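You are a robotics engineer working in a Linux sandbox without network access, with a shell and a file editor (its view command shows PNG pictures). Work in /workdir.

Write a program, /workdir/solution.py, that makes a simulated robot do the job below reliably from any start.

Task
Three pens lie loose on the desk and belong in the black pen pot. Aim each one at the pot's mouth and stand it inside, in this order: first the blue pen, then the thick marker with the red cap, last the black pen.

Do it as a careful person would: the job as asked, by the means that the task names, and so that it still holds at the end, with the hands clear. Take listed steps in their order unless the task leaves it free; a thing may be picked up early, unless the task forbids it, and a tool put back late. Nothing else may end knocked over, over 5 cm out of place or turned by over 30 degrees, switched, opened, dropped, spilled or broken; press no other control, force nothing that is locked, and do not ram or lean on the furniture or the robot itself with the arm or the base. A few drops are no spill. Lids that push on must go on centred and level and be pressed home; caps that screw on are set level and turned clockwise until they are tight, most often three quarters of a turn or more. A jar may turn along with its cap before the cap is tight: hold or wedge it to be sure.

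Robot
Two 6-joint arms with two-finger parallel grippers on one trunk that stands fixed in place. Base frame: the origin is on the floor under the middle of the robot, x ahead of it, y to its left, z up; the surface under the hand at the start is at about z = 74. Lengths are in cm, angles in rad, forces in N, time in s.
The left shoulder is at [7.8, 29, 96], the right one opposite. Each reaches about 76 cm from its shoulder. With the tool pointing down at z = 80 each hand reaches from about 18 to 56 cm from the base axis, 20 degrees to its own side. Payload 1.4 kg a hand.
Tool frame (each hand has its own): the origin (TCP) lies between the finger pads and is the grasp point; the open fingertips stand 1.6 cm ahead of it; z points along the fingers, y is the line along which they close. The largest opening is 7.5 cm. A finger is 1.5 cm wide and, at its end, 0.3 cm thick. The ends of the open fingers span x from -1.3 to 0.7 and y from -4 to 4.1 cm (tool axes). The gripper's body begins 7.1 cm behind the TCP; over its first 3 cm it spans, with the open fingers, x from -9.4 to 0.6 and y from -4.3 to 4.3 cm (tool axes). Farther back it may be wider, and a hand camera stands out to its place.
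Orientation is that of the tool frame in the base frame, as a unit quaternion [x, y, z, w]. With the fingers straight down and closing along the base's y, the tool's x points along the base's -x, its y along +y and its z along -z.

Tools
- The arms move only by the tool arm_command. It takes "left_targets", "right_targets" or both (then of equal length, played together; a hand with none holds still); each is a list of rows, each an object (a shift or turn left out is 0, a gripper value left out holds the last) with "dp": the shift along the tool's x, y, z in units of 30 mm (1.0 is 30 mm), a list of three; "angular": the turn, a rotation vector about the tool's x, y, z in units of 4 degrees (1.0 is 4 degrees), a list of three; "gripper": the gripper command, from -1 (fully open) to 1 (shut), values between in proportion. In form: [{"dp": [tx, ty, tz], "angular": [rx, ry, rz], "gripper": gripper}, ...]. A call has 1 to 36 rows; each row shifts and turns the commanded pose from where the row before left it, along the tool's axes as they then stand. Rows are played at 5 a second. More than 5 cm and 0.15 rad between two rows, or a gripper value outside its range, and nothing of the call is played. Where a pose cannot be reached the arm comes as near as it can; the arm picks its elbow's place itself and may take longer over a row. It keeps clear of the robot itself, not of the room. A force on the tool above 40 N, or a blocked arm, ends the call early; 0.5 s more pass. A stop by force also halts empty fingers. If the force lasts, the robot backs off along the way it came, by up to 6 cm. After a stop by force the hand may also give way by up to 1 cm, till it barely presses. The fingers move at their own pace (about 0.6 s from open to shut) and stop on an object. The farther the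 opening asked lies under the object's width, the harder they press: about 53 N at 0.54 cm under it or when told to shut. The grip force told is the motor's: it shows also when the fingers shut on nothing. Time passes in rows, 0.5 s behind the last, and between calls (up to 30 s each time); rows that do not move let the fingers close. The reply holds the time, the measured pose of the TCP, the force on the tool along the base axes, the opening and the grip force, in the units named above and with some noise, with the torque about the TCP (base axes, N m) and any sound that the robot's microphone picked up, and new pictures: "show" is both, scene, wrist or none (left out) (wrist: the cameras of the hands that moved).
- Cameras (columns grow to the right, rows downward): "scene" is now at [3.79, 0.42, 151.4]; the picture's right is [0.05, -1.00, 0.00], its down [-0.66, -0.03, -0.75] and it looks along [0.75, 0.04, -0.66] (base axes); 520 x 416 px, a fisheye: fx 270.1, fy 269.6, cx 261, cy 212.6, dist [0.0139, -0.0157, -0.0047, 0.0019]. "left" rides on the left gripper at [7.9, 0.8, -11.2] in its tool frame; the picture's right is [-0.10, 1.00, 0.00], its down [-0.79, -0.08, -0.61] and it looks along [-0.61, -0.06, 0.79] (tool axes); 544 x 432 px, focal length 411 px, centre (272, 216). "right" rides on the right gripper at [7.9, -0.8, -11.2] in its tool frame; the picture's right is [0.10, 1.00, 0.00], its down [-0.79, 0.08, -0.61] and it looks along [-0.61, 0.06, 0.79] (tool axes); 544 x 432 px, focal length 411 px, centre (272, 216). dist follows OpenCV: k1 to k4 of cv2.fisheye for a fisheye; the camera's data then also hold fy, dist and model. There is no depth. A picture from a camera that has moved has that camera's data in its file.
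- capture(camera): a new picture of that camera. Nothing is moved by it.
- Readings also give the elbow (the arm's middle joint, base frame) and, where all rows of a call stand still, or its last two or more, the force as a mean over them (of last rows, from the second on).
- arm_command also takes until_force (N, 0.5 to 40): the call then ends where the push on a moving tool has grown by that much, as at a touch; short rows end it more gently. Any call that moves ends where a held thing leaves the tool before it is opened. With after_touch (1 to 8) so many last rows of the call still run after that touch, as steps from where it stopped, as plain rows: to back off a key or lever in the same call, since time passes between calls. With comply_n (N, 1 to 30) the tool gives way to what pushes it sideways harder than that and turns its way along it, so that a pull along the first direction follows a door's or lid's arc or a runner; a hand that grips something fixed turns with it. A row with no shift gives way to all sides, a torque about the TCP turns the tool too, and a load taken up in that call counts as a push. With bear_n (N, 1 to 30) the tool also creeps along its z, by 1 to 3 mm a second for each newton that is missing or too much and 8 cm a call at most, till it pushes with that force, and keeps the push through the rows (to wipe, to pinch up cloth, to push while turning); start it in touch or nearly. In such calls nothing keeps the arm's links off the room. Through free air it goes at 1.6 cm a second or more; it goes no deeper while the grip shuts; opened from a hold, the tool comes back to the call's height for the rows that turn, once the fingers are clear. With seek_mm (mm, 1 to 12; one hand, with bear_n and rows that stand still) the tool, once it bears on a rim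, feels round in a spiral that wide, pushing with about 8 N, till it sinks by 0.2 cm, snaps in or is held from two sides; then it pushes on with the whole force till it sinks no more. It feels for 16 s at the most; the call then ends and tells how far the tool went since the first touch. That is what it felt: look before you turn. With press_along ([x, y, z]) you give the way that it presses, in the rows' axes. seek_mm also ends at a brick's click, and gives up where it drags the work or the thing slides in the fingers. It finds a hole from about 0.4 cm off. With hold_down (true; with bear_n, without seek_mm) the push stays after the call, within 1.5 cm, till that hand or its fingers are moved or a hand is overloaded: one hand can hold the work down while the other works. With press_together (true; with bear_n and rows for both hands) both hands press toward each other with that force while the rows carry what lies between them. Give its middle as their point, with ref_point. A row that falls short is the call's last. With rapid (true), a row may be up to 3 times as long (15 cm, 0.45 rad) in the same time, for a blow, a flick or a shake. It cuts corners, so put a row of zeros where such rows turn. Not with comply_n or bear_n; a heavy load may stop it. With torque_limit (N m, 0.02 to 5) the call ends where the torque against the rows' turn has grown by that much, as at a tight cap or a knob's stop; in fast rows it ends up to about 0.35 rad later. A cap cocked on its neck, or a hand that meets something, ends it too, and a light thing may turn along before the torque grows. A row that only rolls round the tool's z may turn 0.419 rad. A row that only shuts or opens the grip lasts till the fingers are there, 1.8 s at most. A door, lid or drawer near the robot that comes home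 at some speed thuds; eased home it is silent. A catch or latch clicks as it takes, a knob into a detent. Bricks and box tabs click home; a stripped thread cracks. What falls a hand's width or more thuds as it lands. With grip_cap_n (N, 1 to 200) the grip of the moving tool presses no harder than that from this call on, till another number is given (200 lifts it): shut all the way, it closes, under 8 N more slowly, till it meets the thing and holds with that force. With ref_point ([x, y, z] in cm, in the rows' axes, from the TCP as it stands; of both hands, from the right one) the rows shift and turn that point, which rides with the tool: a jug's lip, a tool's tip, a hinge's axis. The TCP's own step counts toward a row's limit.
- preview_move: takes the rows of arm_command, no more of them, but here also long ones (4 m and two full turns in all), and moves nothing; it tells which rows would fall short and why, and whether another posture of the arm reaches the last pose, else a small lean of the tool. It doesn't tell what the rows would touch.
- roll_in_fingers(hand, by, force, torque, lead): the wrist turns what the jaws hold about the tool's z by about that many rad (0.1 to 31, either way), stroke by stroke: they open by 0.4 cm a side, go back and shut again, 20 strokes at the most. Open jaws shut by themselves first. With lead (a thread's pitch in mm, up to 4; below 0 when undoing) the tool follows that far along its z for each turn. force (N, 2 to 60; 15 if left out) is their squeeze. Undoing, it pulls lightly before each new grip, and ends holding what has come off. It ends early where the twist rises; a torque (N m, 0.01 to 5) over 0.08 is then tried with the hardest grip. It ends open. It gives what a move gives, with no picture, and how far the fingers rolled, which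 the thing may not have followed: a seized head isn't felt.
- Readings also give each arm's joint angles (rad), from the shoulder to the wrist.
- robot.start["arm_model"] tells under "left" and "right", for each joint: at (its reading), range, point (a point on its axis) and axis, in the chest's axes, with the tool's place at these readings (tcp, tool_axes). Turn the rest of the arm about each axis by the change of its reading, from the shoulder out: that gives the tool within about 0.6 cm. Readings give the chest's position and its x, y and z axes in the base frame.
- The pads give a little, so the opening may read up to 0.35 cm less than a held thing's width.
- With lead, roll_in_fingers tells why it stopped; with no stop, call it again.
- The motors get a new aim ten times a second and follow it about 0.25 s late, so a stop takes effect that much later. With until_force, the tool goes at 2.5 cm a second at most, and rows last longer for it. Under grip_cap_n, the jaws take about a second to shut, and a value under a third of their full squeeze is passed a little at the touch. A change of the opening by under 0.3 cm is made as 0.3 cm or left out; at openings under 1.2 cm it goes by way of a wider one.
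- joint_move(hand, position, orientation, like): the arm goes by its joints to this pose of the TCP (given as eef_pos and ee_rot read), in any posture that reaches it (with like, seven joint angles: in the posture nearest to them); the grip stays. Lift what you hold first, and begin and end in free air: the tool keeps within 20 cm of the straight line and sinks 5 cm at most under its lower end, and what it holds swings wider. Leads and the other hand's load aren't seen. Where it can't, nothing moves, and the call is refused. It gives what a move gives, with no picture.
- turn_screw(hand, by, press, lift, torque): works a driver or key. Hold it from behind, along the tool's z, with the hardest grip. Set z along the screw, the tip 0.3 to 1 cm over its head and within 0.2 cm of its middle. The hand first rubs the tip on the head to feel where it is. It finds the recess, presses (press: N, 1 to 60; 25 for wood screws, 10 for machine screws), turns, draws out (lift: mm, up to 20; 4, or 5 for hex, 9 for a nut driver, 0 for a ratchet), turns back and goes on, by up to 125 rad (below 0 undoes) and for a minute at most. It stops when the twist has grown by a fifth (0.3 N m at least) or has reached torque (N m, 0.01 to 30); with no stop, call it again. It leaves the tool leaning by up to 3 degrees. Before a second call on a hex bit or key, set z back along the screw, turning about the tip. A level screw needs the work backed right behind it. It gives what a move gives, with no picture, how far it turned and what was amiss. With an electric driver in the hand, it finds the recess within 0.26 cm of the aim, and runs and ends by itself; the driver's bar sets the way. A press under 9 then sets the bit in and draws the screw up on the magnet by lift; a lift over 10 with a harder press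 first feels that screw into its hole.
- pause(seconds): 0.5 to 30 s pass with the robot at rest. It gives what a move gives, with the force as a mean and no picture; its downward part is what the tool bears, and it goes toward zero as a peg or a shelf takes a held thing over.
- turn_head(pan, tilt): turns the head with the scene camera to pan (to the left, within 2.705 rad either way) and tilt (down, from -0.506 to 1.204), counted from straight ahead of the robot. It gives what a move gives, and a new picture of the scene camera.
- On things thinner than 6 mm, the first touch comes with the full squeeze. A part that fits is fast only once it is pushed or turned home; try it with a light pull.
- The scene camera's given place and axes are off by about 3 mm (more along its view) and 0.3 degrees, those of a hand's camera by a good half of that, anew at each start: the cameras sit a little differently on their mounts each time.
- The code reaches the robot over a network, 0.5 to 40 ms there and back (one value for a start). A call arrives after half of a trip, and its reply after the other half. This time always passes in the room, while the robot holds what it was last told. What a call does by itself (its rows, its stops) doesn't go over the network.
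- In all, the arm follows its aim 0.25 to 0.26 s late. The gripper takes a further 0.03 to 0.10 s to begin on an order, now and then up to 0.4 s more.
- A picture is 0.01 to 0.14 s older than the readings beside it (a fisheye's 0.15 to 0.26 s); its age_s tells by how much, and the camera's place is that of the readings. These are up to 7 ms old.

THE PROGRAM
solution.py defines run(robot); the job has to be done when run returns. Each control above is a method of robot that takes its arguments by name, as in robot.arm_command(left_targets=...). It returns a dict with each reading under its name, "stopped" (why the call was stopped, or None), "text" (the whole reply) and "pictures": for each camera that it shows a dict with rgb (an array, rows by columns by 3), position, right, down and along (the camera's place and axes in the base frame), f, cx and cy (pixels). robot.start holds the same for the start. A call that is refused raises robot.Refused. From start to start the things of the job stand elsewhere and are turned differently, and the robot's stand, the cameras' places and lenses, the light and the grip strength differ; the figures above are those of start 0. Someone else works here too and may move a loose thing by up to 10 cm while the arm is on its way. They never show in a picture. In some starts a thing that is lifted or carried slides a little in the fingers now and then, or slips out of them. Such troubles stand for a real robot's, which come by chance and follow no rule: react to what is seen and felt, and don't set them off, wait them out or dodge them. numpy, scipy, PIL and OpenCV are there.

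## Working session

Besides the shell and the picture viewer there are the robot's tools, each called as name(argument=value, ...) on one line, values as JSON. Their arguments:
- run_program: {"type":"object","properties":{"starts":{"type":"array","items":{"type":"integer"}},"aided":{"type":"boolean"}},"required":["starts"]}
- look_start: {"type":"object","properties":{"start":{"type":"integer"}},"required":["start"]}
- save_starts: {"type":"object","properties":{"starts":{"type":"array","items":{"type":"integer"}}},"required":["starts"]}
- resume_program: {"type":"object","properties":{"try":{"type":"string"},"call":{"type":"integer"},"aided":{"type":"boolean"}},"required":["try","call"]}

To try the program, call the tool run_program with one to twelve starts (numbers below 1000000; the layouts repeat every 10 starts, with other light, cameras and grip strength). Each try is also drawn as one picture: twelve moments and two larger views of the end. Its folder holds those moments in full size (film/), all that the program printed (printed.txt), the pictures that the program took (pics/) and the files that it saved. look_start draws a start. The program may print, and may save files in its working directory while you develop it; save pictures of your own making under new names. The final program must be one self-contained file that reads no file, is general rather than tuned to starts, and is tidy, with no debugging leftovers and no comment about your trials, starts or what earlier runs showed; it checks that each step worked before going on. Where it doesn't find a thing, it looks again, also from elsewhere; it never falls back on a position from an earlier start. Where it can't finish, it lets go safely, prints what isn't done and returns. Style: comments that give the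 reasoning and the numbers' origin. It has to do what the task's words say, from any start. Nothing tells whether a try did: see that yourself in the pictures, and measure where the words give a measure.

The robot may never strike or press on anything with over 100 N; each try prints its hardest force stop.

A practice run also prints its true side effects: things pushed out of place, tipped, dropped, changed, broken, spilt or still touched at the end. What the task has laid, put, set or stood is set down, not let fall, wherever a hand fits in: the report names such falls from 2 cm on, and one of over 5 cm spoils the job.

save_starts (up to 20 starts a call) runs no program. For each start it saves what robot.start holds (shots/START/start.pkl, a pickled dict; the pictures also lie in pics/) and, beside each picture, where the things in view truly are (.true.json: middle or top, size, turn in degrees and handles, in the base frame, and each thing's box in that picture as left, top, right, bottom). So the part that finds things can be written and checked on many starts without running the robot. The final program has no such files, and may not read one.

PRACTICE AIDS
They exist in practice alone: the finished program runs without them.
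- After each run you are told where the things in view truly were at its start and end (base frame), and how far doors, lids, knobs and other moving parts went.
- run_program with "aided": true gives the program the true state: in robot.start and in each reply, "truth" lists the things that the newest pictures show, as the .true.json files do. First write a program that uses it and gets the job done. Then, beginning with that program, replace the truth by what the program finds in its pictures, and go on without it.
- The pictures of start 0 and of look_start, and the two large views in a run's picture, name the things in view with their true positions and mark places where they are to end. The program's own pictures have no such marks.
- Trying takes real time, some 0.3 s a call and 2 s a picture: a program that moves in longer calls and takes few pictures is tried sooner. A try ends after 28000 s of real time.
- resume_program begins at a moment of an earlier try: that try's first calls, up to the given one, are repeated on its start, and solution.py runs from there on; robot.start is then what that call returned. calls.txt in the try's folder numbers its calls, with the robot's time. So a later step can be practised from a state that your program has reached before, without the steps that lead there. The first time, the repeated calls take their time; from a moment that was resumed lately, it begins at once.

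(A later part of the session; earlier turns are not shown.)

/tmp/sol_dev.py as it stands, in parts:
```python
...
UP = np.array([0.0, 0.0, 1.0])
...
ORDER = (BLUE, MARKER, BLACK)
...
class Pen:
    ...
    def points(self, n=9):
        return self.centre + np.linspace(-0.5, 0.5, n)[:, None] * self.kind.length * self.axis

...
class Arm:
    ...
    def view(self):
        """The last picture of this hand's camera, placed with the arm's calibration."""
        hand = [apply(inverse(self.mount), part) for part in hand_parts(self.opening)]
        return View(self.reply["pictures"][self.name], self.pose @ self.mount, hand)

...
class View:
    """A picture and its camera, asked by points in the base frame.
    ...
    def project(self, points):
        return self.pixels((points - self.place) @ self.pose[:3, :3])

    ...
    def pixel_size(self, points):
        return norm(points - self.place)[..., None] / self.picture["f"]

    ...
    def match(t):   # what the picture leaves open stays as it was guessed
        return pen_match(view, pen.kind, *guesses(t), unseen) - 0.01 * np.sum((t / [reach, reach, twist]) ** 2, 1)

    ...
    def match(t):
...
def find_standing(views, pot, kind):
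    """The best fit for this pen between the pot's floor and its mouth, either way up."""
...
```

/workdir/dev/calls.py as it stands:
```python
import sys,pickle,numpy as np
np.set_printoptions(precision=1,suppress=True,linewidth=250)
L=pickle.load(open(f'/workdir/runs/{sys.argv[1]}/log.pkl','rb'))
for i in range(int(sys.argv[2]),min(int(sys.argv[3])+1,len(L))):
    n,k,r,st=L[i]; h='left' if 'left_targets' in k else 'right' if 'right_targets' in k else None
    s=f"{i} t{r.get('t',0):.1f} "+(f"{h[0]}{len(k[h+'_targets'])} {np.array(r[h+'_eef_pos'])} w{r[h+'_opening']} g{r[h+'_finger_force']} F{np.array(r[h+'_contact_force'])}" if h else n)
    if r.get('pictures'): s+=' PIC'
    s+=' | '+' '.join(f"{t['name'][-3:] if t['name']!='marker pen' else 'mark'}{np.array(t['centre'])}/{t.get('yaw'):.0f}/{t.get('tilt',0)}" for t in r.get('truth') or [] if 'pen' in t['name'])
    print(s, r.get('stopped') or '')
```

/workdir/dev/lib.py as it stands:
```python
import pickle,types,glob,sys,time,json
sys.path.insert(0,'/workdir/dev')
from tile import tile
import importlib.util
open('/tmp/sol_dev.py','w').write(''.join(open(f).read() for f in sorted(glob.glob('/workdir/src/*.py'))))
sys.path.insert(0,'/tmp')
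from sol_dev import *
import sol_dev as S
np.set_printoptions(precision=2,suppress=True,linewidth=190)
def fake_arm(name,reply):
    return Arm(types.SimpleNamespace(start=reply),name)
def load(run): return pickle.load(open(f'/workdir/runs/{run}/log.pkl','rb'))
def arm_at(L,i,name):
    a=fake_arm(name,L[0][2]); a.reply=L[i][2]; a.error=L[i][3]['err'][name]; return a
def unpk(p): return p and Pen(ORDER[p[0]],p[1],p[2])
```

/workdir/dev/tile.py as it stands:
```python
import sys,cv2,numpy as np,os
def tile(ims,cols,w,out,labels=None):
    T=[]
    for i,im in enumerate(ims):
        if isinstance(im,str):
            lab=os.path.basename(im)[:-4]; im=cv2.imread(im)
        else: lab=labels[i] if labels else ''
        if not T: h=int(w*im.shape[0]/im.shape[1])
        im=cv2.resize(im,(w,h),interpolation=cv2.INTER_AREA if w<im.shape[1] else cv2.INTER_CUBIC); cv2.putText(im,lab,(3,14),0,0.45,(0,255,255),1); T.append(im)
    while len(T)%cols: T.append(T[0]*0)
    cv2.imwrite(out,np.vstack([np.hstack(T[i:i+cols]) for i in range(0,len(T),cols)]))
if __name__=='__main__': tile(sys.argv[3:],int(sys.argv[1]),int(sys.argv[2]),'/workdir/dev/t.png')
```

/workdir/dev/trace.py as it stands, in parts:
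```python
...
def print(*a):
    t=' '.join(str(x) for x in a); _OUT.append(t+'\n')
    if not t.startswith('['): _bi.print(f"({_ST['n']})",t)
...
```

```bash
cd /workdir; sed -n '/^\[8[0-9] /,/^\[360 /p' runs/007_start13/trace.txt | grep -v -E "find_pen|find_pot|sight|plan_grip|refine" | cut -c1-260
```

```text
[81 t124] feel_way right@[52.84 -7.01 85.97] w0.82 -> -0.12 
[81 t124] lower_in right@[52.84 -7.01 85.97] w0.82 -> <blue  [4.03 0.   2.09] [-0.97  0.   -0.25] s0.74> True 
[87 t134] find_standing  -> <blue  [54.22 -4.28 80.57] [-0.3   0.36  0.88] s0.32> | est [54.22 -4.28 80.57] tilt 62 true-est [-0.12 -0.12 -0.27] yaw 87.0 tilt 68 z [74.1, 86.6]
[89 t138] plan_entry right@[ 26.13 -31.62  99.65] w7.51 -> <entry [52.47 -6.6  74.3 ] b42 l4 c0.42> 
[89 t138] plan_entry left@[ 26.1   31.83 100.1 ] w7.51 -> <entry [52.88 -6.2  74.3 ] b-67 l-2 c0.57> 
[99 t153] feel_way right@[ 58.31 -15.4   76.01] w3.81 -> -0.26 
[101 t157] pick  ->  right@[ 57.57 -15.68  78.95] w1.6 <marke [-1.92  0.    1.6 ] [ 0.94 -0.   -0.34] s0.79>
[101 t157] plan_entry right@[ 57.57 -15.68  78.95] w1.6 -> <entry [52.47 -6.6  74.3 ] b42 l4 c0.42> 
[101 t157] plan_entry left@[ 26.1   31.83 100.1 ] w7.51 -> <entry [52.88 -6.2  74.3 ] b-67 l-2 c0.57> 
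[101 t157] plan_lay_down right@[ 57.57 -15.68  78.95] w1.6 -> [37.83 13.97 75.74] 
[106 t166] feel_way right@[38.06 14.27 76.62] w1.6 -> -0.88 
[111 t175] plan_entry right@[ 26.23 -31.89 100.01] w7.48 -> <entry [52.47 -6.55 74.3 ] b42 l4 c0.42> 
[111 t175] plan_entry left@[ 26.1   31.83 100.1 ] w7.51 -> <entry [52.88 -6.15 74.3 ] b-67 l-2 c0.57> 
[125 t196] feel_way left@[42.17 19.48 75.48] w3.81 -> 0.25 
[127 t200] pick  ->  left@[40.76 19.62 78.67] w1.6 <marke [4.53 0.   2.07] [ 0.97 -0.    0.26] s0.66>
[127 t200] plan_entry left@[40.76 19.62 78.67] w1.6 -> <entry [52.88 -6.2  74.3 ] b-67 l-2 c0.60> 
[129 t208] find_held  -> <marke [5.53 0.19 2.6 ] [ 0.98 -0.    0.21] s0.70> was <marke [4.53 0.   2.07] [ 0.97 -0.    0.26] s0.66>| est [52.76 -5.41 97.61] tilt 89 true-est [0.74 0.81 0.29] yaw -17.0 tilt 92 z [91.1, 104.7] pot [53.64 -5.4 ]
[129 t208] plan_entry left@[ 52.07  -4.29 103.58] w1.6 -> <entry [52.44 -5.4  74.3 ] b-67 l4 c0.53> 
[132 t212] find_held  -> <marke [5.72 0.25 2.69] [ 0.98 -0.    0.17] s0.69> was <marke [5.53 0.19 2.6 ] [ 0.98 -0.    0.21] s0.70>| est [53.29 -6.91 97.71] tilt 84 true-est [0.61 0.61 0.39] yaw 50.0 tilt 89 z [91.3, 104.9] pot [53.64 -5.3 ]
[135 t216] find_held  -> <marke [5.52 0.31 2.72] [ 0.98 -0.    0.17] s0.70> was <marke [5.72 0.25 2.69] [ 0.98 -0.    0.17] s0.69>| est [52.89 -6.64 92.2 ] tilt 86 true-est [0.31 0.64 0.3 ] yaw 6.0 tilt 91 z [85.7, 99.3] pot [53.65 -5.3 ]
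[143 t222] feel_way left@[52.06 -5.1  94.23] w1.6 -> -0.18 
[144 t223] find_held  -> <marke [5.4  0.19 2.8 ] [ 0.96 -0.    0.28] s0.61> was <marke [5.52 0.31 2.72] [ 0.98 -0.    0.17] s0.70>| est [52.77 -6.33 88.32] tilt 88 true-est [0.33 0.83 0.28] yaw 1.0 tilt 91 z [81.8, 95.4] pot [53.67 -5.3 ]
[150 t228] feel_way left@[52.55 -5.53 91.16] w1.6 -> -4.12 
[150 t228] lower_in left@[52.55 -5.53 91.16] w1.6 -> <marke [5.4  0.19 2.8 ] [ 0.96 -0.    0.28] s0.61> False 
[152 t231] find_held  -> <marke [5.31 0.06 2.44] [ 0.98 -0.    0.2 ] s0.69> was <marke [5.4  0.19 2.8 ] [ 0.96 -0.    0.28] s0.61>| est [52.7  -6.43 93.75] tilt 86 true-est [ 0.8   0.63 -0.05] yaw 36.0 tilt 90 z [86.9, 100.5] pot [53.76 -4.86]
[152 t231] plan_entry left@[52.39 -5.49 99.5 ] w1.6 -> <entry [52.56 -4.86 74.3 ] b-66 l4 c0.54> 
[154 t234] find_held  -> <marke [5.67 0.25 2.5 ] [ 0.98 -0.    0.21] s0.72> was <marke [5.31 0.06 2.44] [ 0.98 -0.    0.2 ] s0.69>| est [53.35 -6.18 97.79] tilt 86 true-est [0.75 0.58 0.21] yaw 48.0 tilt 89 z [91.2, 104.8] pot [53.78 -4.86]
[157 t239] find_held  -> <marke [5.52 0.44 2.3 ] [ 0.97 -0.    0.23] s0.67> was <marke [5.67 0.25 2.5 ] [ 0.98 -0.    0.21] s0.72>| est [53.29 -5.77 92.1 ] tilt 88 true-est [0.51 0.47 0.1 ] yaw 50.0 tilt 89 z [85.4, 99.0] pot [53.77 -4.87]
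[165 t245] feel_way left@[52.45 -5.44 93.93] w1.6 -> 0.05 
[166 t246] find_held  -> <marke [5.52 0.37 2.13] [ 0.94 -0.    0.34] s0.55> was <marke [5.52 0.44 2.3 ] [ 0.97 -0.    0.23] s0.67>| est [52.99 -5.73 88.04] tilt 86 true-est [0.51 0.23 0.16] yaw 60.0 tilt 88 z [81.3, 95.0] pot [53.79 -4.9 ]
[171 t250] feel_way left@[53.02 -6.14 91.32] w1.6 -> -4.40 
[171 t250] lower_in left@[53.02 -6.14 91.32] w1.6 -> <marke [5.52 0.37 2.13] [ 0.94 -0.    0.34] s0.55> False 
[173 t254] find_held  -> <marke [5.48 0.44 2.34] [ 0.98 -0.    0.22] s0.65> was <marke [5.52 0.37 2.13] [ 0.94 -0.    0.34] s0.55>| est [53.43 -6.44 93.86] tilt 85 true-est [0.57 0.44 0.04] yaw 80.0 tilt 87 z [87.1, 100.7] pot [53.51 -4.73]
[173 t254] plan_entry left@[52.84 -6.04 99.79] w1.6 -> <entry [52.31 -4.73 74.3 ] b-66 l4 c0.54> 
[175 t257] find_held  -> <marke [5.41 0.37 2.62] [ 0.97 -0.    0.23] s0.70> was <marke [5.48 0.44 2.34] [ 0.98 -0.    0.22] s0.65>| est [53.18 -6.69 98.02] tilt 87 true-est [ 0.62  0.69 -0.02] yaw 58.0 tilt 88 z [91.2, 104.8] pot [53.52 -4.73]
[179 t262] find_held  -> <marke [5.61 0.19 2.4 ] [ 0.95 -0.    0.32] s0.67> was <marke [5.41 0.37 2.62] [ 0.97 -0.    0.23] s0.70>| est [52.41 -5.65 91.47] tilt 89 true-est [0.69 0.35 0.33] yaw 79.0 tilt 87 z [85.0, 98.6] pot [53.45 -4.84]
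[183 t265] feel_way left@[52.66 -5.68 95.5 ] w1.6 -> -1.37 
[183 t265] lower_in left@[52.66 -5.68 95.5 ] w1.6 -> <marke [5.61 0.19 2.4 ] [ 0.95 -0.    0.32] s0.67> False 
[185 t268] find_held  -> <marke [5.47 0.44 2.66] [ 0.97 -0.    0.25] s0.66> was <marke [5.61 0.19 2.4 ] [ 0.95 -0.    0.32] s0.67>| est [53.51 -6.35 95.07] tilt 86 true-est [0.39 0.65 0.03] yaw 96.0 tilt 86 z [88.3, 101.9] pot [53.44 -4.85]
[185 t268] plan_entry left@[ 52.89  -5.8  101.11] w1.6 -> <entry [51.84 -4.05 74.3 ] b-66 l4 c1.71> 
[188 t272] find_held  -> <marke [5.65 0.37 2.72] [ 0.99 -0.    0.16] s0.67> was <marke [5.47 0.44 2.66] [ 0.97 -0.    0.25] s0.66>| est [52.31 -5.61 98.04] tilt 80 true-est [0.59 0.61 0.36] yaw 81.0 tilt 86 z [91.6, 105.3] pot [53.45 -4.85]
[192 t277] find_held  -> <marke [5.4  0.25 2.49] [ 0.97 -0.    0.24] s0.65> was <marke [5.65 0.37 2.72] [ 0.99 -0.    0.16] s0.67>| est [52.1  -5.06 91.94] tilt 89 true-est [0.6  0.66 0.26] yaw -18.0 tilt 92 z [85.4, 99.0] pot [53.45 -4.86]
[200 t284] feel_way left@[51.65 -4.4  94.02] w1.6 -> -0.07 
[201 t285] find_held  -> <marke [ 5.4  -0.06  2.48] [ 0.98 -0.    0.17] s0.57> was <marke [5.4  0.25 2.49] [ 0.97 -0.    0.24] s0.65>| est [52.07 -5.54 88.2 ] tilt 87 true-est [0.83 0.84 0.2 ] yaw -17.0 tilt 92 z [81.6, 95.2] pot [53.47 -4.86]
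[216 t296] feel_way left@[51.76 -3.55 86.59] w1.6 -> 0.27 
[216 t296] lower_in left@[51.76 -3.55 86.59] w1.6 -> <marke [ 5.4  -0.06  2.48] [ 0.98 -0.    0.17] s0.57> True 
[221 t305] find_standing  -> <blue  [52.56 -2.78 80.76] [0.28 0.3  0.91] s0.44> | est [52.56 -2.78 80.76] tilt 65 true-est [ 1.34  0.58 -0.46] yaw 35.0 tilt 99 z [74.0, 86.7]
[221 t305] find_standing  -> <marke [52.75 -5.19 81.05] [-0.03  0.01 -1.  ] s0.56> | est [52.75 -5.19 81.05] tilt 88 true-est [0.75 0.79 0.15] yaw 132.0 tilt 88 z [74.4, 88.0]
[223 t310] plan_entry right@[ 25.9  -31.72 100.09] w7.48 -> <entry [54.78 -4.43 74.3 ] b29 l4 c0.78> 
[223 t310] plan_entry left@[25.97 31.75 99.76] w7.45 -> <entry [55.18 -3.23 74.3 ] b-51 l-2 c1.14> 
[239 t334] feel_way left@[49.7  12.99 75.65] w2.96 -> 0.08 
[241 t337] pick  ->  left@[48.65 13.24 78.08] w0.82 <black [4.27 0.   2.41] [ 0.97 -0.    0.26] s0.73>
[241 t337] plan_entry left@[48.65 13.24 78.08] w0.82 -> <entry [55.18 -3.23 74.3 ] b-51 l-2 c1.14> 
[243 t346] find_held  -> <black [5.35 0.69 2.73] [ 0.97 -0.    0.25] s0.65> was <black [4.27 0.   2.41] [ 0.97 -0.    0.26] s0.73>| est [55.14 -2.04 97.74] tilt 88 true-est [0.06 0.24 0.96] yaw -173.0 tilt 92 z [91.5, 105.8] pot [53.54 -3.94]
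[243 t346] plan_entry left@[ 53.67  -1.33 103.56] w0.82 -> <entry [55.14 -3.14 74.3 ] b-81 l-2 c1.56> 
[247 t352] find_held  -> <black [4.54 0.56 2.76] [ 0.95 -0.    0.3 ] s0.74> was <black [5.35 0.69 2.73] [ 0.97 -0.    0.25] s0.65>| est [55.05 -2.6  99.49] tilt 85 true-est [0.05 0.3  0.31] yaw 143.0 tilt 93 z [92.7, 107.0] pot [53.64 -3.87]
[251 t357] find_held  -> <black [4.06 0.44 2.43] [ 0.96 -0.    0.29] s0.67> was <black [4.54 0.56 2.76] [ 0.95 -0.    0.3 ] s0.74>| est [54.78 -2.32 92.58] tilt 89 true-est [ 0.32  0.42 -0.18] yaw -147.0 tilt 89 z [85.2, 99.5] pot [53.55 -3.98]
[252 t359] feel_way left@[54.29 -1.19 97.02] w0.82 -> -4.08 
[252 t359] lower_in left@[54.29 -1.19 97.02] w0.82 -> <black [4.06 0.44 2.43] [ 0.96 -0.    0.29] s0.67> False 
[254 t361] find_held  -> <black [4.59 0.69 2.62] [ 0.96 -0.    0.28] s0.72> was <black [4.06 0.44 2.43] [ 0.96 -0.    0.29] s0.67>| est [55.17 -2.65 95.99] tilt 89 true-est [0.13 0.35 0.31] yaw -125.0 tilt 89 z [89.2, 103.5] pot [53.56 -3.99]
[254 t361] plan_entry left@[ 54.36  -1.53 101.14] w0.82 -> <entry [54.76 -4.79 74.3 ] b-21 l4 c2.03> 
[257 t368] find_held  -> <black [4.91 0.69 2.88] [ 0.97 -0.    0.24] s0.57> was <black [4.59 0.69 2.62] [ 0.96 -0.    0.28] s0.72>| est [56.37 -5.57 98.1 ] tilt 84 true-est [0.33 0.07 0.5 ] yaw -48.0 tilt 84 z [91.5, 105.8] pot [53.56 -4.01]
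[261 t373] find_held  -> <black [4.9  2.12 2.98] [ 0.97 -0.    0.22] s0.45> was <black [4.91 0.69 2.88] [ 0.97 -0.    0.24] s0.57>| est [56.45 -3.94 91.97] tilt 85 true-est [-0.45 -1.06  0.63] yaw -64.0 tilt 86 z [85.4, 99.7] pot [53.57 -4.01]
[261 t373] lower_in left@[54.48 -5.48 97.55] w0.82 -> <black [4.9  2.12 2.98] [ 0.97 -0.    0.22] s0.45> False 
[263 t376] find_held  -> <black [5.21 0.62 3.09] [ 0.96 -0.    0.27] s0.47> was <black [4.9  2.12 2.98] [ 0.97 -0.    0.22] s0.45>| est [55.77 -5.37 95.55] tilt 86 true-est [0.13 0.17 0.85] yaw -60.0 tilt 85 z [89.2, 103.5] pot [53.58 -4.02]
[263 t376] plan_entry left@[ 54.4   -5.58 101.48] w0.82 -> <entry [54.78 -5.22 74.3 ] b-21 l4 c2.40> 
[267 t381] find_held  -> <black [4.92 0.19 2.85] [ 0.98 -0.    0.21] s0.53> was <black [5.21 0.62 3.09] [ 0.96 -0.    0.27] s0.47>| est [56.14 -6.15 98.84] tilt 82 true-est [0.26 0.15 0.46] yaw -55.0 tilt 85 z [92.2, 106.5] pot [53.59 -4.04]
[270 t385] find_held  -> <black [4.92 0.5  2.62] [ 0.97 -0.    0.26] s0.39> was <black [4.92 0.19 2.85] [ 0.98 -0.    0.21] s0.53>| est [55.78 -5.32 92.3 ] tilt 89 true-est [0.32 0.12 0.5 ] yaw -85.0 tilt 88 z [85.7, 99.9] pot [53.48 -4.02]
[277 t391] feel_way left@[54.68 -5.64 93.7 ] w0.82 -> 0.19 
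[278 t392] find_held  -> <black [ 3.13 -0.87  1.98] [ 0.95 -0.    0.3 ] s0.36> was <black [4.92 0.5  2.62] [ 0.97 -0.    0.26] s0.39>| est [55.34 -6.81 90.14] tilt 89 true-est [ 0.86  1.51 -1.24] yaw -85.0 tilt 88 z [81.8, 96.0] pot [53.6  -3.94]
[278 t392] lower_in left@[54.68 -5.64 93.7 ] w0.82 -> <black [ 3.13 -0.87  1.98] [ 0.95 -0.    0.3 ] s0.36> False 
[280 t395] find_held  -> <black [ 2.9  -1.69  2.08] [ 0.96 -0.    0.29] s0.43> was <black [ 3.13 -0.87  1.98] [ 0.95 -0.    0.3 ] s0.36>| est [55.3  -7.58 97.63] tilt 89 true-est [ 1.1   2.08 -1.63] yaw -74.0 tilt 87 z [88.8, 103.1] pot [53.52 -4.07]
[280 t395] plan_entry left@[ 54.84  -5.65 101.04] w0.82 -> <entry [54.72 -4.07 74.3 ] b-66 l4 c5.90> 
[283 t401] find_held  -> <black [4.25 0.19 2.81] [ 0.96 -0.    0.29] s0.52> was <black [ 2.9  -1.69  2.08] [ 0.96 -0.    0.29] s0.43>| est [57.26 -4.92 96.86] tilt 86 true-est [0.34 0.42 0.04] yaw -88.0 tilt 83 z [89.8, 104.1] pot [53.55 -4.06]
[283 t401] lower_in left@[ 56.61  -4.03 101.83] w0.82 -> <black [4.25 0.19 2.81] [ 0.96 -0.    0.29] s0.52> False 
Looking again: the black pen did not go into the pot.
[285 t405] plan_entry left@[ 56.61  -4.03 101.83] w0.82 -> <entry [55.18 -3.23 74.3 ] b-51 l-2 c1.14> 
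[285 t405] plan_entry right@[ 26.17 -31.81 100.  ] w7.48 -> <entry [54.78 -4.43 74.3 ] b29 l4 c0.78> 
[285 t405] plan_lay_down left@[ 56.61  -4.03 101.83] w0.82 -> [39.64 20.95 75.73] 
[292 t416] feel_way left@[39.64 20.95 75.66] w0.82 -> 0.06 
[297 t424] plan_entry right@[ 26.17 -31.81 100.  ] w7.48 -> <entry [54.8  -4.43 74.3 ] b29 l4 c0.78> 
[297 t424] plan_entry left@[26.09 32.03 99.98] w7.48 -> <entry [55.2  -3.23 74.3 ] b-51 l-2 c1.14> 
[317 t451] feel_way left@[39.41 20.56 75.55] w2.99 -> 0.18 
[319 t454] pick  ->  left@[38.62 20.89 78.91] w0.82 <black [4.34 0.   2.43] [-0.97  0.   -0.26] s0.70>
[319 t454] plan_entry left@[38.62 20.89 78.91] w0.82 -> <entry [55.18 -3.23 74.3 ] b-51 l-2 c1.14> 
[321 t461] find_held  -> <black [5.27 0.69 2.58] [-0.97  0.   -0.22] s0.67> was <black [4.34 0.   2.43] [-0.97  0.   -0.26] s0.70>| est [55.05 -1.9  97.81] tilt 90 true-est [0.05 0.2  0.59] yaw -130.0 tilt 89 z [91.3, 105.5] pot [53.57 -4.05]
[321 t461] plan_entry left@[ 53.65  -1.34 103.53] w0.82 -> <entry [55.17 -3.25 74.3 ] b-81 l-2 c1.50> 
[324 t466] find_held  -> <black [5.02 0.5  2.77] [-0.96  0.   -0.27] s0.75> was <black [5.27 0.69 2.58] [-0.97  0.   -0.22] s0.67>| est [54.88 -2.65 98.56] tilt 86 true-est [0.12 0.35 0.54] yaw 149.0 tilt 92 z [92.0, 106.3] pot [53.53 -4.12]
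[328 t471] find_held  -> <black [4.15 0.44 2.42] [-0.97  0.   -0.22] s0.69> was <black [5.02 0.5  2.77] [-0.96  0.   -0.27] s0.75>| est [54.98 -2.41 92.99] tilt 89 true-est [ 0.32  0.51 -0.29] yaw -152.0 tilt 89 z [85.6, 99.9] pot [53.58 -4.09]
[329 t472] feel_way left@[54.33 -1.23 97.51] w0.82 -> -4.58 
[329 t472] lower_in left@[54.33 -1.23 97.51] w0.82 -> <black [4.15 0.44 2.42] [-0.97  0.   -0.22] s0.69> False 
[331 t475] find_held  -> <black [4.89 0.75 2.49] [-0.97  0.   -0.26] s0.72> was <black [4.15 0.44 2.42] [-0.97  0.   -0.22] s0.69>| est [55.13 -2.29 95.43] tilt 88 true-est [0.07 0.39 0.47] yaw -108.0 tilt 89 z [88.7, 103.0] pot [53.57 -4.09]
[331 t475] plan_entry left@[ 54.33  -1.22 100.8 ] w0.82 -> <entry [54.77 -4.89 74.3 ] b-21 l4 c1.88> 
[335 t482] find_held  -> <black [5.01 0.56 2.77] [-0.97  0.   -0.23] s0.52> was <black [4.89 0.75 2.49] [-0.97  0.   -0.26] s0.72>| est [56.46 -5.8  98.45] tilt 85 true-est [0.24 0.1  0.35] yaw -51.0 tilt 84 z [91.7, 105.9] pot [53.53 -4.  ]
[337 t486] find_held  -> <black [5.04 2.   2.73] [-0.98  0.   -0.19] s0.46> was <black [5.01 0.56 2.77] [-0.97  0.   -0.23] s0.52>| est [56.44 -4.18 92.25] tilt 83 true-est [-0.34 -1.12  0.45] yaw -52.0 tilt 85 z [85.6, 99.9] pot [53.53 -4.01]
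[344 t492] feel_way left@[53.79 -6.66 93.98] w0.82 -> -0.03 
[345 t492] find_held  -> <black [4.76 1.94 2.68] [-0.96  0.   -0.28] s0.41> was <black [5.04 2.   2.73] [-0.98  0.   -0.19] s0.46>| est [55.5  -5.24 88.63] tilt 89 true-est [-0.4  -0.96  0.17] yaw -55.0 tilt 85 z [81.7, 96.0] pot [53.63 -3.91]
[353 t499] feel_way left@[54.03 -6.71 88.74] w0.82 -> -1.98 
[353 t499] lower_in left@[54.03 -6.71 88.74] w0.82 -> <black [4.76 1.94 2.68] [-0.96  0.   -0.28] s0.41> True 
[358 t508] find_standing  -> <blue  [53.31 -2.75 80.42] [0.46 0.22 0.86] s0.51> | est [53.31 -2.75 80.42] tilt 59 true-est [ 0.69  0.65 -0.02] yaw 27.0 tilt 101 z [74.0, 86.8]
[358 t508] find_standing  -> <marke [51.81 -5.75 80.98] [ 0.09  0.11 -0.99] s0.54> | est [51.81 -5.75 80.98] tilt 82 true-est [0.39 0.95 0.22] yaw 28.0 tilt 89 z [74.3, 88.0]
[358 t508] find_standing  -> <black [55.29 -5.65 80.99] [ 0.04  0.33 -0.94] s0.38> | est [55.29 -5.65 80.99] tilt 70 true-est [-0.09 -0.75  0.51] yaw -61.0 tilt 86 z [74.3, 88.6]
```

```bash
cd /workdir; python3 dev/calls.py 007_start13 135 184 | cut -c1-200
```

```text
135 t215.7 r1 [ 46.3 -23.2 103.6] w7.48 g0.0 F[-0.6  0.1  0. ] PIC | pen[54.1 -4.4 80.3]/87/68 pot[54.1 -5.  78.9]/-90/0 mark[53.2 -6.  92.5]/6/91 pen[48.1  9.3 74.5]/69/0 
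136 t217.0 l1 [52.5 -5.1 98. ] w1.6 g26.8 F[-0.5 -0.4  2.1] | pen[54.1 -4.4 80.3]/87/68 pot[54.1 -5.  78.9]/-90/0 mark[53.2 -6.  92. ]/4/91 pen[48.1  9.3 74.5]/69/0 
137 t217.8 l1 [52.5 -5.  97.2] w1.6 g27.6 F[ 0.4 -1.6  1.8] | pen[54.1 -4.4 80.3]/87/68 pot[54.1 -5.  78.9]/-90/0 mark[53.1 -5.9 91.1]/5/91 pen[48.1  9.3 74.5]/69/0 
138 t218.5 l1 [52.5 -4.9 96.6] w1.6 g26.7 F[-0.6  0.1  2.7] | pen[54.1 -4.4 80.3]/87/68 pot[54.1 -5.  78.9]/-90/0 mark[53.2 -5.8 90.5]/4/91 pen[48.1  9.3 74.5]/69/0 
139 t219.3 l1 [52.4 -4.9 95.8] w1.6 g27.6 F[0.1 0.4 3. ] | pen[54.1 -4.4 80.3]/87/68 pot[54.1 -5.  78.9]/-90/0 mark[53.1 -5.7 89.7]/3/91 pen[48.1  9.3 74.5]/69/0 
140 t220.0 l1 [52.4 -4.8 95.5] w1.6 g27.5 F[-0.7  0.2  0.7] | pen[54.1 -4.4 80.3]/87/68 pot[54.1 -5.  78.9]/-90/0 mark[53.1 -5.7 89.5]/3/91 pen[48.1  9.3 74.5]/69/0 
141 t220.7 l1 [52.5 -4.8 95.3] w1.6 g27.2 F[-0.3 -0.4  2.8] | pen[54.1 -4.4 80.3]/87/68 pot[54.1 -5.  78.9]/-90/0 mark[53.2 -5.6 89.3]/2/91 pen[48.1  9.3 74.5]/69/0 
142 t221.5 l1 [52.4 -4.7 94.8] w1.6 g27.6 F[ 3.8 -2.2  1.2] | pen[54.1 -4.4 80.3]/87/68 pot[54.1 -5.  78.9]/-90/0 mark[53.1 -5.6 88.7]/4/91 pen[48.1  9.3 74.5]/69/0 
143 t222.2 l1 [52.4 -4.7 94.7] w1.6 g28.0 F[-0.4 -1.   2.6] | pen[54.1 -4.4 80.3]/87/68 pot[54.1 -5.  78.9]/-90/0 mark[53.1 -5.5 88.6]/1/91 pen[48.1  9.3 74.5]/69/0 
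144 t223.0 r1 [ 46.3 -23.2 103.6] w7.48 g0.1 F[ 0.2 -0.1 -0.9] PIC | pen[54.1 -4.4 80.3]/87/68 pot[54.1 -5.  78.9]/-90/0 mark[53.1 -5.5 88.6]/1/91 pen[48.1  9.3 74.5]/69/0 
145 t224.2 l1 [52.4 -4.8 93.6] w1.6 g27.9 F[-3.6  1.9  2.5] | pen[54.1 -4.4 80.3]/87/68 pot[54.1 -5.  78.9]/-90/0 mark[53.2 -5.5 87.6]/8/90 pen[48.1  9.3 74.5]/69/0 
146 t225.0 l1 [52.6 -4.9 92.9] w1.6 g27.5 F[0.2 0.1 1.2] | pen[54.1 -4.4 80.3]/87/68 pot[54.1 -5.  78.9]/-90/0 mark[53.3 -5.6 86.9]/7/91 pen[48.1  9.3 74.5]/69/0 
147 t225.7 l1 [52.7 -4.9 92.4] w1.6 g27.3 F[-0.6  1.4  2.2] | pen[54.3 -4.3 80.3]/88/66 pot[54.2 -4.8 78.9]/-90/0 mark[53.5 -5.8 86.4]/-1/91 pen[48.1  9.3 74.5]/69/0 
148 t226.4 l1 [52.8 -5.1 92. ] w1.6 g27.4 F[0.8 0.8 2.4] | pen[54.5 -4.1 80.4]/92/68 pot[54.2 -4.8 78.9]/-90/0 mark[53.6 -5.9 86. ]/-5/91 pen[48.1  9.3 74.5]/69/0 
149 t227.2 l1 [52.8 -5.1 91.6] w1.6 g27.5 F[-0.1  0.   2.9] | pen[54.6 -4.  80.4]/91/67 pot[54.2 -4.7 78.9]/-90/0 mark[53.7 -5.9 85.7]/-10/92 pen[48.1  9.3 74.5]/69/0 
150 t227.9 l1 [52.8 -5.  91.5] w1.6 g28.0 F[0.3 0.1 3.9] | pen[54.9 -4.1 80.4]/88/65 pot[54.2 -4.7 78.9]/-90/0 mark[53.8 -6.  85.6]/-15/93 pen[48.1  9.3 74.5]/69/0 
151 t230.3 l9 [52.8 -5.1 99.8] w1.6 g27.3 F[-0.3 -0.5 -2. ] | pen[53.9 -3.6 80.5]/80/63 pot[54.2 -4.6 78.9]/-90/0 mark[53.5 -5.8 93.7]/36/90 pen[48.1  9.3 74.5]/69/0 
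152 t231.0 r1 [ 46.3 -23.1 103.5] w7.48 g0.2 F[ 0.1 -0.6 -1. ] PIC | pen[53.9 -3.6 80.5]/80/63 pot[54.2 -4.6 78.9]/-90/0 mark[53.5 -5.8 93.7]/36/90 pen[48.1  9.3 74.5]/69/0 
153 t233.4 l6 [ 53.3  -5.1 104.2] w1.6 g27.3 F[ 0.9  0.8 -2.6] | pen[53.9 -3.6 80.5]/80/63 pot[54.2 -4.6 78.9]/-90/0 mark[54.1 -5.6 98. ]/49/89 pen[48.1  9.3 74.5]/69/0 
154 t234.1 r1 [ 46.3 -23.1 103.5] w7.48 g0.1 F[0.  0.6 0.8] PIC | pen[53.9 -3.6 80.5]/80/63 pot[54.2 -4.6 78.9]/-90/0 mark[54.1 -5.6 98. ]/48/89 pen[48.1  9.3 74.5]/69/0 
155 t236.8 l7 [ 52.9  -4.9 100.4] w1.6 g27.2 F[-0.3  0.1  1.4] | pen[53.9 -3.6 80.5]/80/63 pot[54.2 -4.6 78.9]/-90/0 mark[53.8 -5.5 94.3]/22/90 pen[48.1  9.3 74.5]/69/0 
156 t237.9 l3 [52.9 -4.9 98.3] w1.6 g27.5 F[-2.2  2.   2.3] | pen[53.9 -3.6 80.5]/80/63 pot[54.2 -4.6 78.9]/-90/0 mark[53.8 -5.3 92.2]/50/89 pen[48.1  9.3 74.5]/69/0 
157 t238.7 r1 [ 46.3 -23.1 103.5] w7.48 g0.1 F[ 0.9 -0.3  0.3] PIC | pen[53.9 -3.6 80.5]/80/63 pot[54.2 -4.6 78.9]/-90/0 mark[53.8 -5.3 92.2]/50/89 pen[48.1  9.3 74.5]/69/0 
158 t240.0 l1 [53.  -5.  97.8] w1.6 g27.6 F[0.7 0.9 1.2] | pen[53.9 -3.6 80.5]/80/63 pot[54.2 -4.6 78.9]/-90/0 mark[53.8 -5.4 91.7]/55/88 pen[48.1  9.3 74.5]/69/0 
159 t240.7 l1 [52.9 -5.1 97. ] w1.6 g26.9 F[1.2 1.5 1.4] | pen[53.9 -3.6 80.5]/80/63 pot[54.2 -4.6 78.9]/-90/0 mark[53.7 -5.5 90.9]/57/88 pen[48.1  9.3 74.5]/69/0 
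160 t241.4 l1 [52.8 -5.1 96.4] w1.6 g27.2 F[-0.8  0.7  3.2] | pen[53.9 -3.6 80.5]/80/63 pot[54.2 -4.6 78.9]/-90/0 mark[53.6 -5.5 90.3]/56/88 pen[48.1  9.3 74.5]/69/0 
161 t242.2 l1 [52.7 -5.1 95.7] w1.6 g26.9 F[1.  0.5 2.1] | pen[53.9 -3.6 80.5]/80/63 pot[54.2 -4.6 78.9]/-90/0 mark[53.6 -5.4 89.7]/57/88 pen[48.1  9.3 74.5]/69/0 
162 t242.9 l1 [52.7 -5.1 95.3] w1.6 g27.5 F[-0.5  0.3  2.3] | pen[53.9 -3.6 80.5]/80/63 pot[54.2 -4.6 78.9]/-90/0 mark[53.5 -5.5 89.3]/56/88 pen[48.1  9.3 74.5]/69/0 
163 t243.7 l1 [52.7 -5.  95. ] w1.6 g27.1 F[ 0.5 -0.3  2.3] | pen[53.9 -3.6 80.5]/80/63 pot[54.2 -4.6 78.9]/-90/0 mark[53.5 -5.4 88.9]/57/88 pen[48.1  9.3 74.5]/69/0 
164 t244.4 l1 [52.7 -5.  94.6] w1.6 g27.0 F[ 0.5 -0.3  1.9] | pen[53.9 -3.6 80.5]/80/63 pot[54.2 -4.6 78.9]/-90/0 mark[53.5 -5.4 88.6]/57/88 pen[48.1  9.3 74.5]/69/0 
165 t245.2 l1 [52.8 -5.  94.2] w1.6 g27.2 F[0.4 0.2 2.3] | pen[53.9 -3.6 80.5]/80/63 pot[54.2 -4.6 78.9]/-90/0 mark[53.5 -5.5 88.2]/60/88 pen[48.1  9.3 74.5]/69/0 
166 t245.9 r1 [ 46.3 -23.1 103.5] w7.48 g0.1 F[ 0.6 -0.2  0.9] PIC | pen[53.9 -3.6 80.5]/80/63 pot[54.2 -4.6 78.9]/-90/0 mark[53.5 -5.5 88.2]/60/88 pen[48.1  9.3 74.5]/69/0 
167 t247.1 l1 [52.9 -5.1 93.5] w1.6 g27.3 F[-2.3  0.8  2.2] | pen[53.9 -3.6 80.5]/80/63 pot[54.2 -4.6 78.9]/-90/0 mark[53.7 -5.5 87.4]/60/88 pen[48.1  9.3 74.5]/69/0 
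168 t247.8 l1 [53.  -5.3 92.7] w1.6 g27.5 F[-0.1  0.6  1.1] | pen[53.9 -3.6 80.5]/80/63 pot[54.2 -4.6 78.9]/-90/0 mark[53.8 -5.6 86.6]/61/88 pen[48.1  9.3 74.5]/69/0 
169 t248.7 l1 [53.  -5.4 92.2] w1.6 g27.1 F[ 3.5 -2.   0.8] | pen[53.9 -3.6 80.5]/80/63 pot[54.2 -4.5 78.9]/-90/0 mark[53.9 -5.7 86.1]/53/89 pen[48.1  9.3 74.5]/69/0 
170 t249.6 l1 [53.2 -5.6 91.8] w1.6 g27.2 F[1.1 0.5 2.5] | pen[54.  -3.9 80.3]/76/56 pot[54.2 -4.5 78.9]/-90/0 mark[54.1 -6.  85.8]/36/89 pen[48.1  9.3 74.5]/69/0 
171 t250.4 l1 [53.3 -5.6 91.7] w1.6 g27.2 F[-0.3  0.4  3.6] | pen[54.5 -4.  80.3]/68/55 pot[54.2 -4.5 78.9]/-90/0 mark[54.4 -6.1 85.7]/21/90 pen[48.1  9.3 74.5]/69/0 
172 t252.7 l9 [ 53.3  -5.7 100.1] w1.6 g27.5 F[ 0.5  1.  -2.5] | pen[53.3 -3.5 80.4]/69/58 pot[53.9 -4.4 78.9]/-91/0 mark[54.  -6.  93.9]/80/87 pen[48.1  9.3 74.5]/69/0 
173 t253.5 r1 [ 46.3 -23.1 103.5] w7.48 g0.1 F[0.3 0.1 0.6] PIC | pen[53.3 -3.5 80.4]/69/58 pot[53.9 -4.4 78.9]/-91/0 mark[54.  -6.  93.9]/80/87 pen[48.1  9.3 74.5]/69/0 
174 t255.8 l6 [ 53.   -5.6 104.2] w1.6 g27.5 F[ 0.7  0.2 -1.7] | pen[53.3 -3.5 80.4]/69/58 pot[53.9 -4.4 78.9]/-91/0 mark[53.8 -6.  98. ]/59/88 pen[48.1  9.3 74.5]/69/0 
175 t256.6 r1 [ 46.3 -23.1 103.5] w7.48 g0.0 F[-1.3  0.4  0.6] PIC | pen[53.3 -3.5 80.4]/69/58 pot[53.9 -4.4 78.9]/-91/0 mark[53.8 -6.  98. ]/58/88 pen[48.1  9.3 74.5]/69/0 
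176 t259.1 l7 [ 52.3  -5.  100.1] w1.6 g27.7 F[0.1 0.3 1.6] | pen[53.3 -3.5 80.4]/69/58 pot[53.9 -4.4 78.9]/-91/0 mark[53.  -5.6 94. ]/54/88 pen[48.1  9.3 74.5]/69/0 
177 t260.2 l3 [52.5 -4.8 98.5] w1.6 g27.4 F[-0.4 -0.7  1.3] | pen[53.3 -3.5 80.4]/69/58 pot[53.9 -4.4 78.9]/-91/0 mark[53.1 -5.3 92.4]/69/87 pen[48.1  9.3 74.5]/69/0 
178 t261.2 l2 [52.5 -4.8 97.9] w1.6 g27.8 F[-2.8  0.5 -0.1] | pen[53.3 -3.5 80.4]/69/58 pot[53.9 -4.4 78.9]/-91/0 mark[53.1 -5.3 91.8]/79/87 pen[48.1  9.3 74.5]/69/0 
179 t261.9 r1 [ 46.3 -23.1 103.5] w7.48 g0.0 F[-0.2  0.   0.6] PIC | pen[53.3 -3.5 80.4]/69/58 pot[53.9 -4.4 78.9]/-91/0 mark[53.1 -5.3 91.8]/79/87 pen[48.1  9.3 74.5]/69/0 
180 t263.1 l1 [52.6 -5.  96.9] w1.6 g27.2 F[-3.3  2.1  2. ] | pen[53.3 -3.5 80.4]/69/58 pot[53.9 -4.4 78.9]/-91/0 mark[53.1 -5.3 90.8]/88/86 pen[48.1  9.3 74.5]/69/0 
181 t263.8 l1 [52.8 -5.1 95.9] w1.6 g27.6 F[-4.4  3.4  0.3] | pen[53.3 -3.5 80.4]/69/58 pot[53.9 -4.4 78.9]/-91/0 mark[53.3 -5.4 89.8]/92/86 pen[48.1  9.3 74.5]/69/0 
182 t264.6 l1 [53.  -5.2 95.7] w1.6 g27.2 F[-4.   1.9  0.8] | pen[53.3 -3.5 80.4]/69/58 pot[53.9 -4.4 78.9]/-91/0 mark[53.5 -5.5 89.6]/89/86 pen[48.1  9.3 74.5]/69/0 
183 t265.3 l1 [53.1 -5.2 95.8] w1.6 g28.0 F[-1.2  1.1  0.7] | pen[53.3 -3.5 80.4]/69/58 pot[53.9 -4.4 78.9]/-91/0 mark[53.7 -5.6 89.7]/82/87 pen[48.1  9.3 74.5]/69/0 
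184 t267.1 l6 [ 53.4  -5.4 101.3] w1.6 g27.5 F[ 0.6 -0.4 -2.1] | pen[53.3 -3.5 80.4]/69/58 pot[53.9 -4.4 78.9]/-91/0 mark[53.9 -5.7 95.1]/96/86 pen[48.1  9.3 74.5]/69/0 
```

```bash
cd /workdir; cat > dev/e22.py <<'E'
# overlays of find_standing after each insertion
from lib import *
import re
ims=[];labs=[]
for run in sys.argv[1:]:
    L=load(run); seen=set()
    for line in open(f'runs/{run}/trace.txt'):
        m=re.match(r'\[(\d+) t\d+\] find_standing',line)
        if not m or m[1] in seen: continue
        seen.add(m[1]); n=int(m[1])
        name=[k for k in L[n][2]['pictures'] if k!='scene']
        if not name: continue
        j=next(j for j in range(n+1,len(L)) if L[j][3])
        a=arm_at(L,n,name[0]); a.error=L[j][3]['err'][name[0]]; pot=L[j][3]['pot']
        views=[View(L[n][2]['pictures']['scene']),a.view()]
        pens=[find_standing(views,pot,ORDER[p[0]]) for p in L[j][3]['standing']]
        print(run,n,[(p.kind.name[:5],round(p.score,2),p.axis) for p in pens])
        for v in views:
            c=v.project(pot+7*UP); h=int(11/v.pixel_size(pot)[0]); k=300/(2*h)
            x0,y0=int(c[0])-h,int(c[1])-h
            im=cv2.warpAffine(np.ascontiguousarray(v.picture['rgb'][...,::-1]),np.array([[k,0,-x0*k],[0,k,-y0*k]]),(300,300),flags=cv2.INTER_CUBIC)
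            for p in pens:
                for uv in (v.project(p.points(5))-[x0,y0])*k: cv2.circle(im,tuple(int(round(u)) for u in uv),2,{'blue ':(255,255,0),'marke':(0,255,255),'black':(0,255,0)}[p.kind.name[:5]],-1)
            ims.append(im);labs.append(f'{run[9:]} {n}')
tile(ims,6,300,'/workdir/dev/t.png',labs)
E
python3 dev/e22.py 007_start13 007_start10 007_start12 007_start17; python3 -c "
import pickle;L=pickle.load(open('runs/007_start13/log.pkl','rb'));print([t for t in L[87][2]['truth'] if 'pen' in t['name']])"
```

```text
007_start13 87 [('blue ', np.float64(0.32), array([-0.3 ,  0.36,  0.88]))]
007_start13 221 [('blue ', np.float64(0.44), array([0.28, 0.3 , 0.91])), ('marke', np.float64(0.56), array([-0.03,  0.01, -1.  ]))]
007_start13 358 [('blue ', np.float64(0.51), array([0.46, 0.22, 0.86])), ('marke', np.float64(0.54), array([ 0.09,  0.11, -0.99])), ('black', np.float64(0.38), array([ 0.04,  0.33, -0.94]))]
007_start10 96 [('blue ', np.float64(0.42), array([-0.26, -0.13,  0.96]))]
007_start10 178 [('blue ', np.float64(0.31), array([ 0.23, -0.36, -0.9 ])), ('marke', np.float64(0.52), array([-0.04,  0.01, -1.  ]))]
007_start10 255 [('blue ', np.float64(0.23), array([ 0.25, -0.45, -0.86])), ('marke', np.float64(0.53), array([-0.02,  0.02, -1.  ])), ('black', np.float64(0.23), array([-0.16,  0.04,  0.99]))]
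007_start12 108 [('blue ', np.float64(0.58), array([0.14, 0.31, 0.94]))]
007_start12 268 [('blue ', np.float64(0.55), array([-0.21,  0.16,  0.96])), ('marke', np.float64(0.61), array([-0.24,  0.34, -0.91]))]
007_start12 390 [('blue ', np.float64(0.33), array([ 0.42, -0.05, -0.91])), ('marke', np.float64(0.39), array([ 0.12,  0.19, -0.97])), ('black', np.float64(0.37), array([ 0.22,  0.17, -0.96]))]
007_start17 74 [('blue ', np.float64(0.54), array([0.2 , 0.29, 0.94]))]
007_start17 146 [('blue ', np.float64(0.33), array([0.11, 0.01, 0.99])), ('marke', np.float64(0.46), array([ 0.36, -0.39, -0.85]))]
007_start17 199 [('blue ', np.float64(0.32), array([0.1 , 0.02, 0.99])), ('marke', np.float64(0.4), array([ 0.36, -0.4 , -0.84])), ('black', np.float64(0.56), array([ 0.04, -0.03,  1.  ]))]
[{'name': 'pen', 'centre': [54.1, -4.4, 80.3], 'size': [14.2, 1.2, 1.0], 'yaw': 87.0, 'tilt': 68, 'foot_top_z': [74.1, 86.6]}, {'name': 'pen pot', 'centre': [54.1, -5.0, 78.9], 'size': [8.0, 8.0, 9.8], 'yaw': -90.0, 'tilt': 0, 'foot_top_z': [74.0, 83.8]}, {'name': 'marker pen', 'centre': [59.6, -14.7, 74.9], 'size': [13.5, 2.0, 1.8], 'yaw': -148.0, 'tilt': 0, 'foot_top_z': [74.0, 75.8]}, {'name': 'pen', 'centre': [48.1, 9.3, 74.5], 'size': [14.2, 1.2, 1.0], 'yaw': 69.0, 'tilt': 0, 'foot_top_z': [74.0, 75.0]}]
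```

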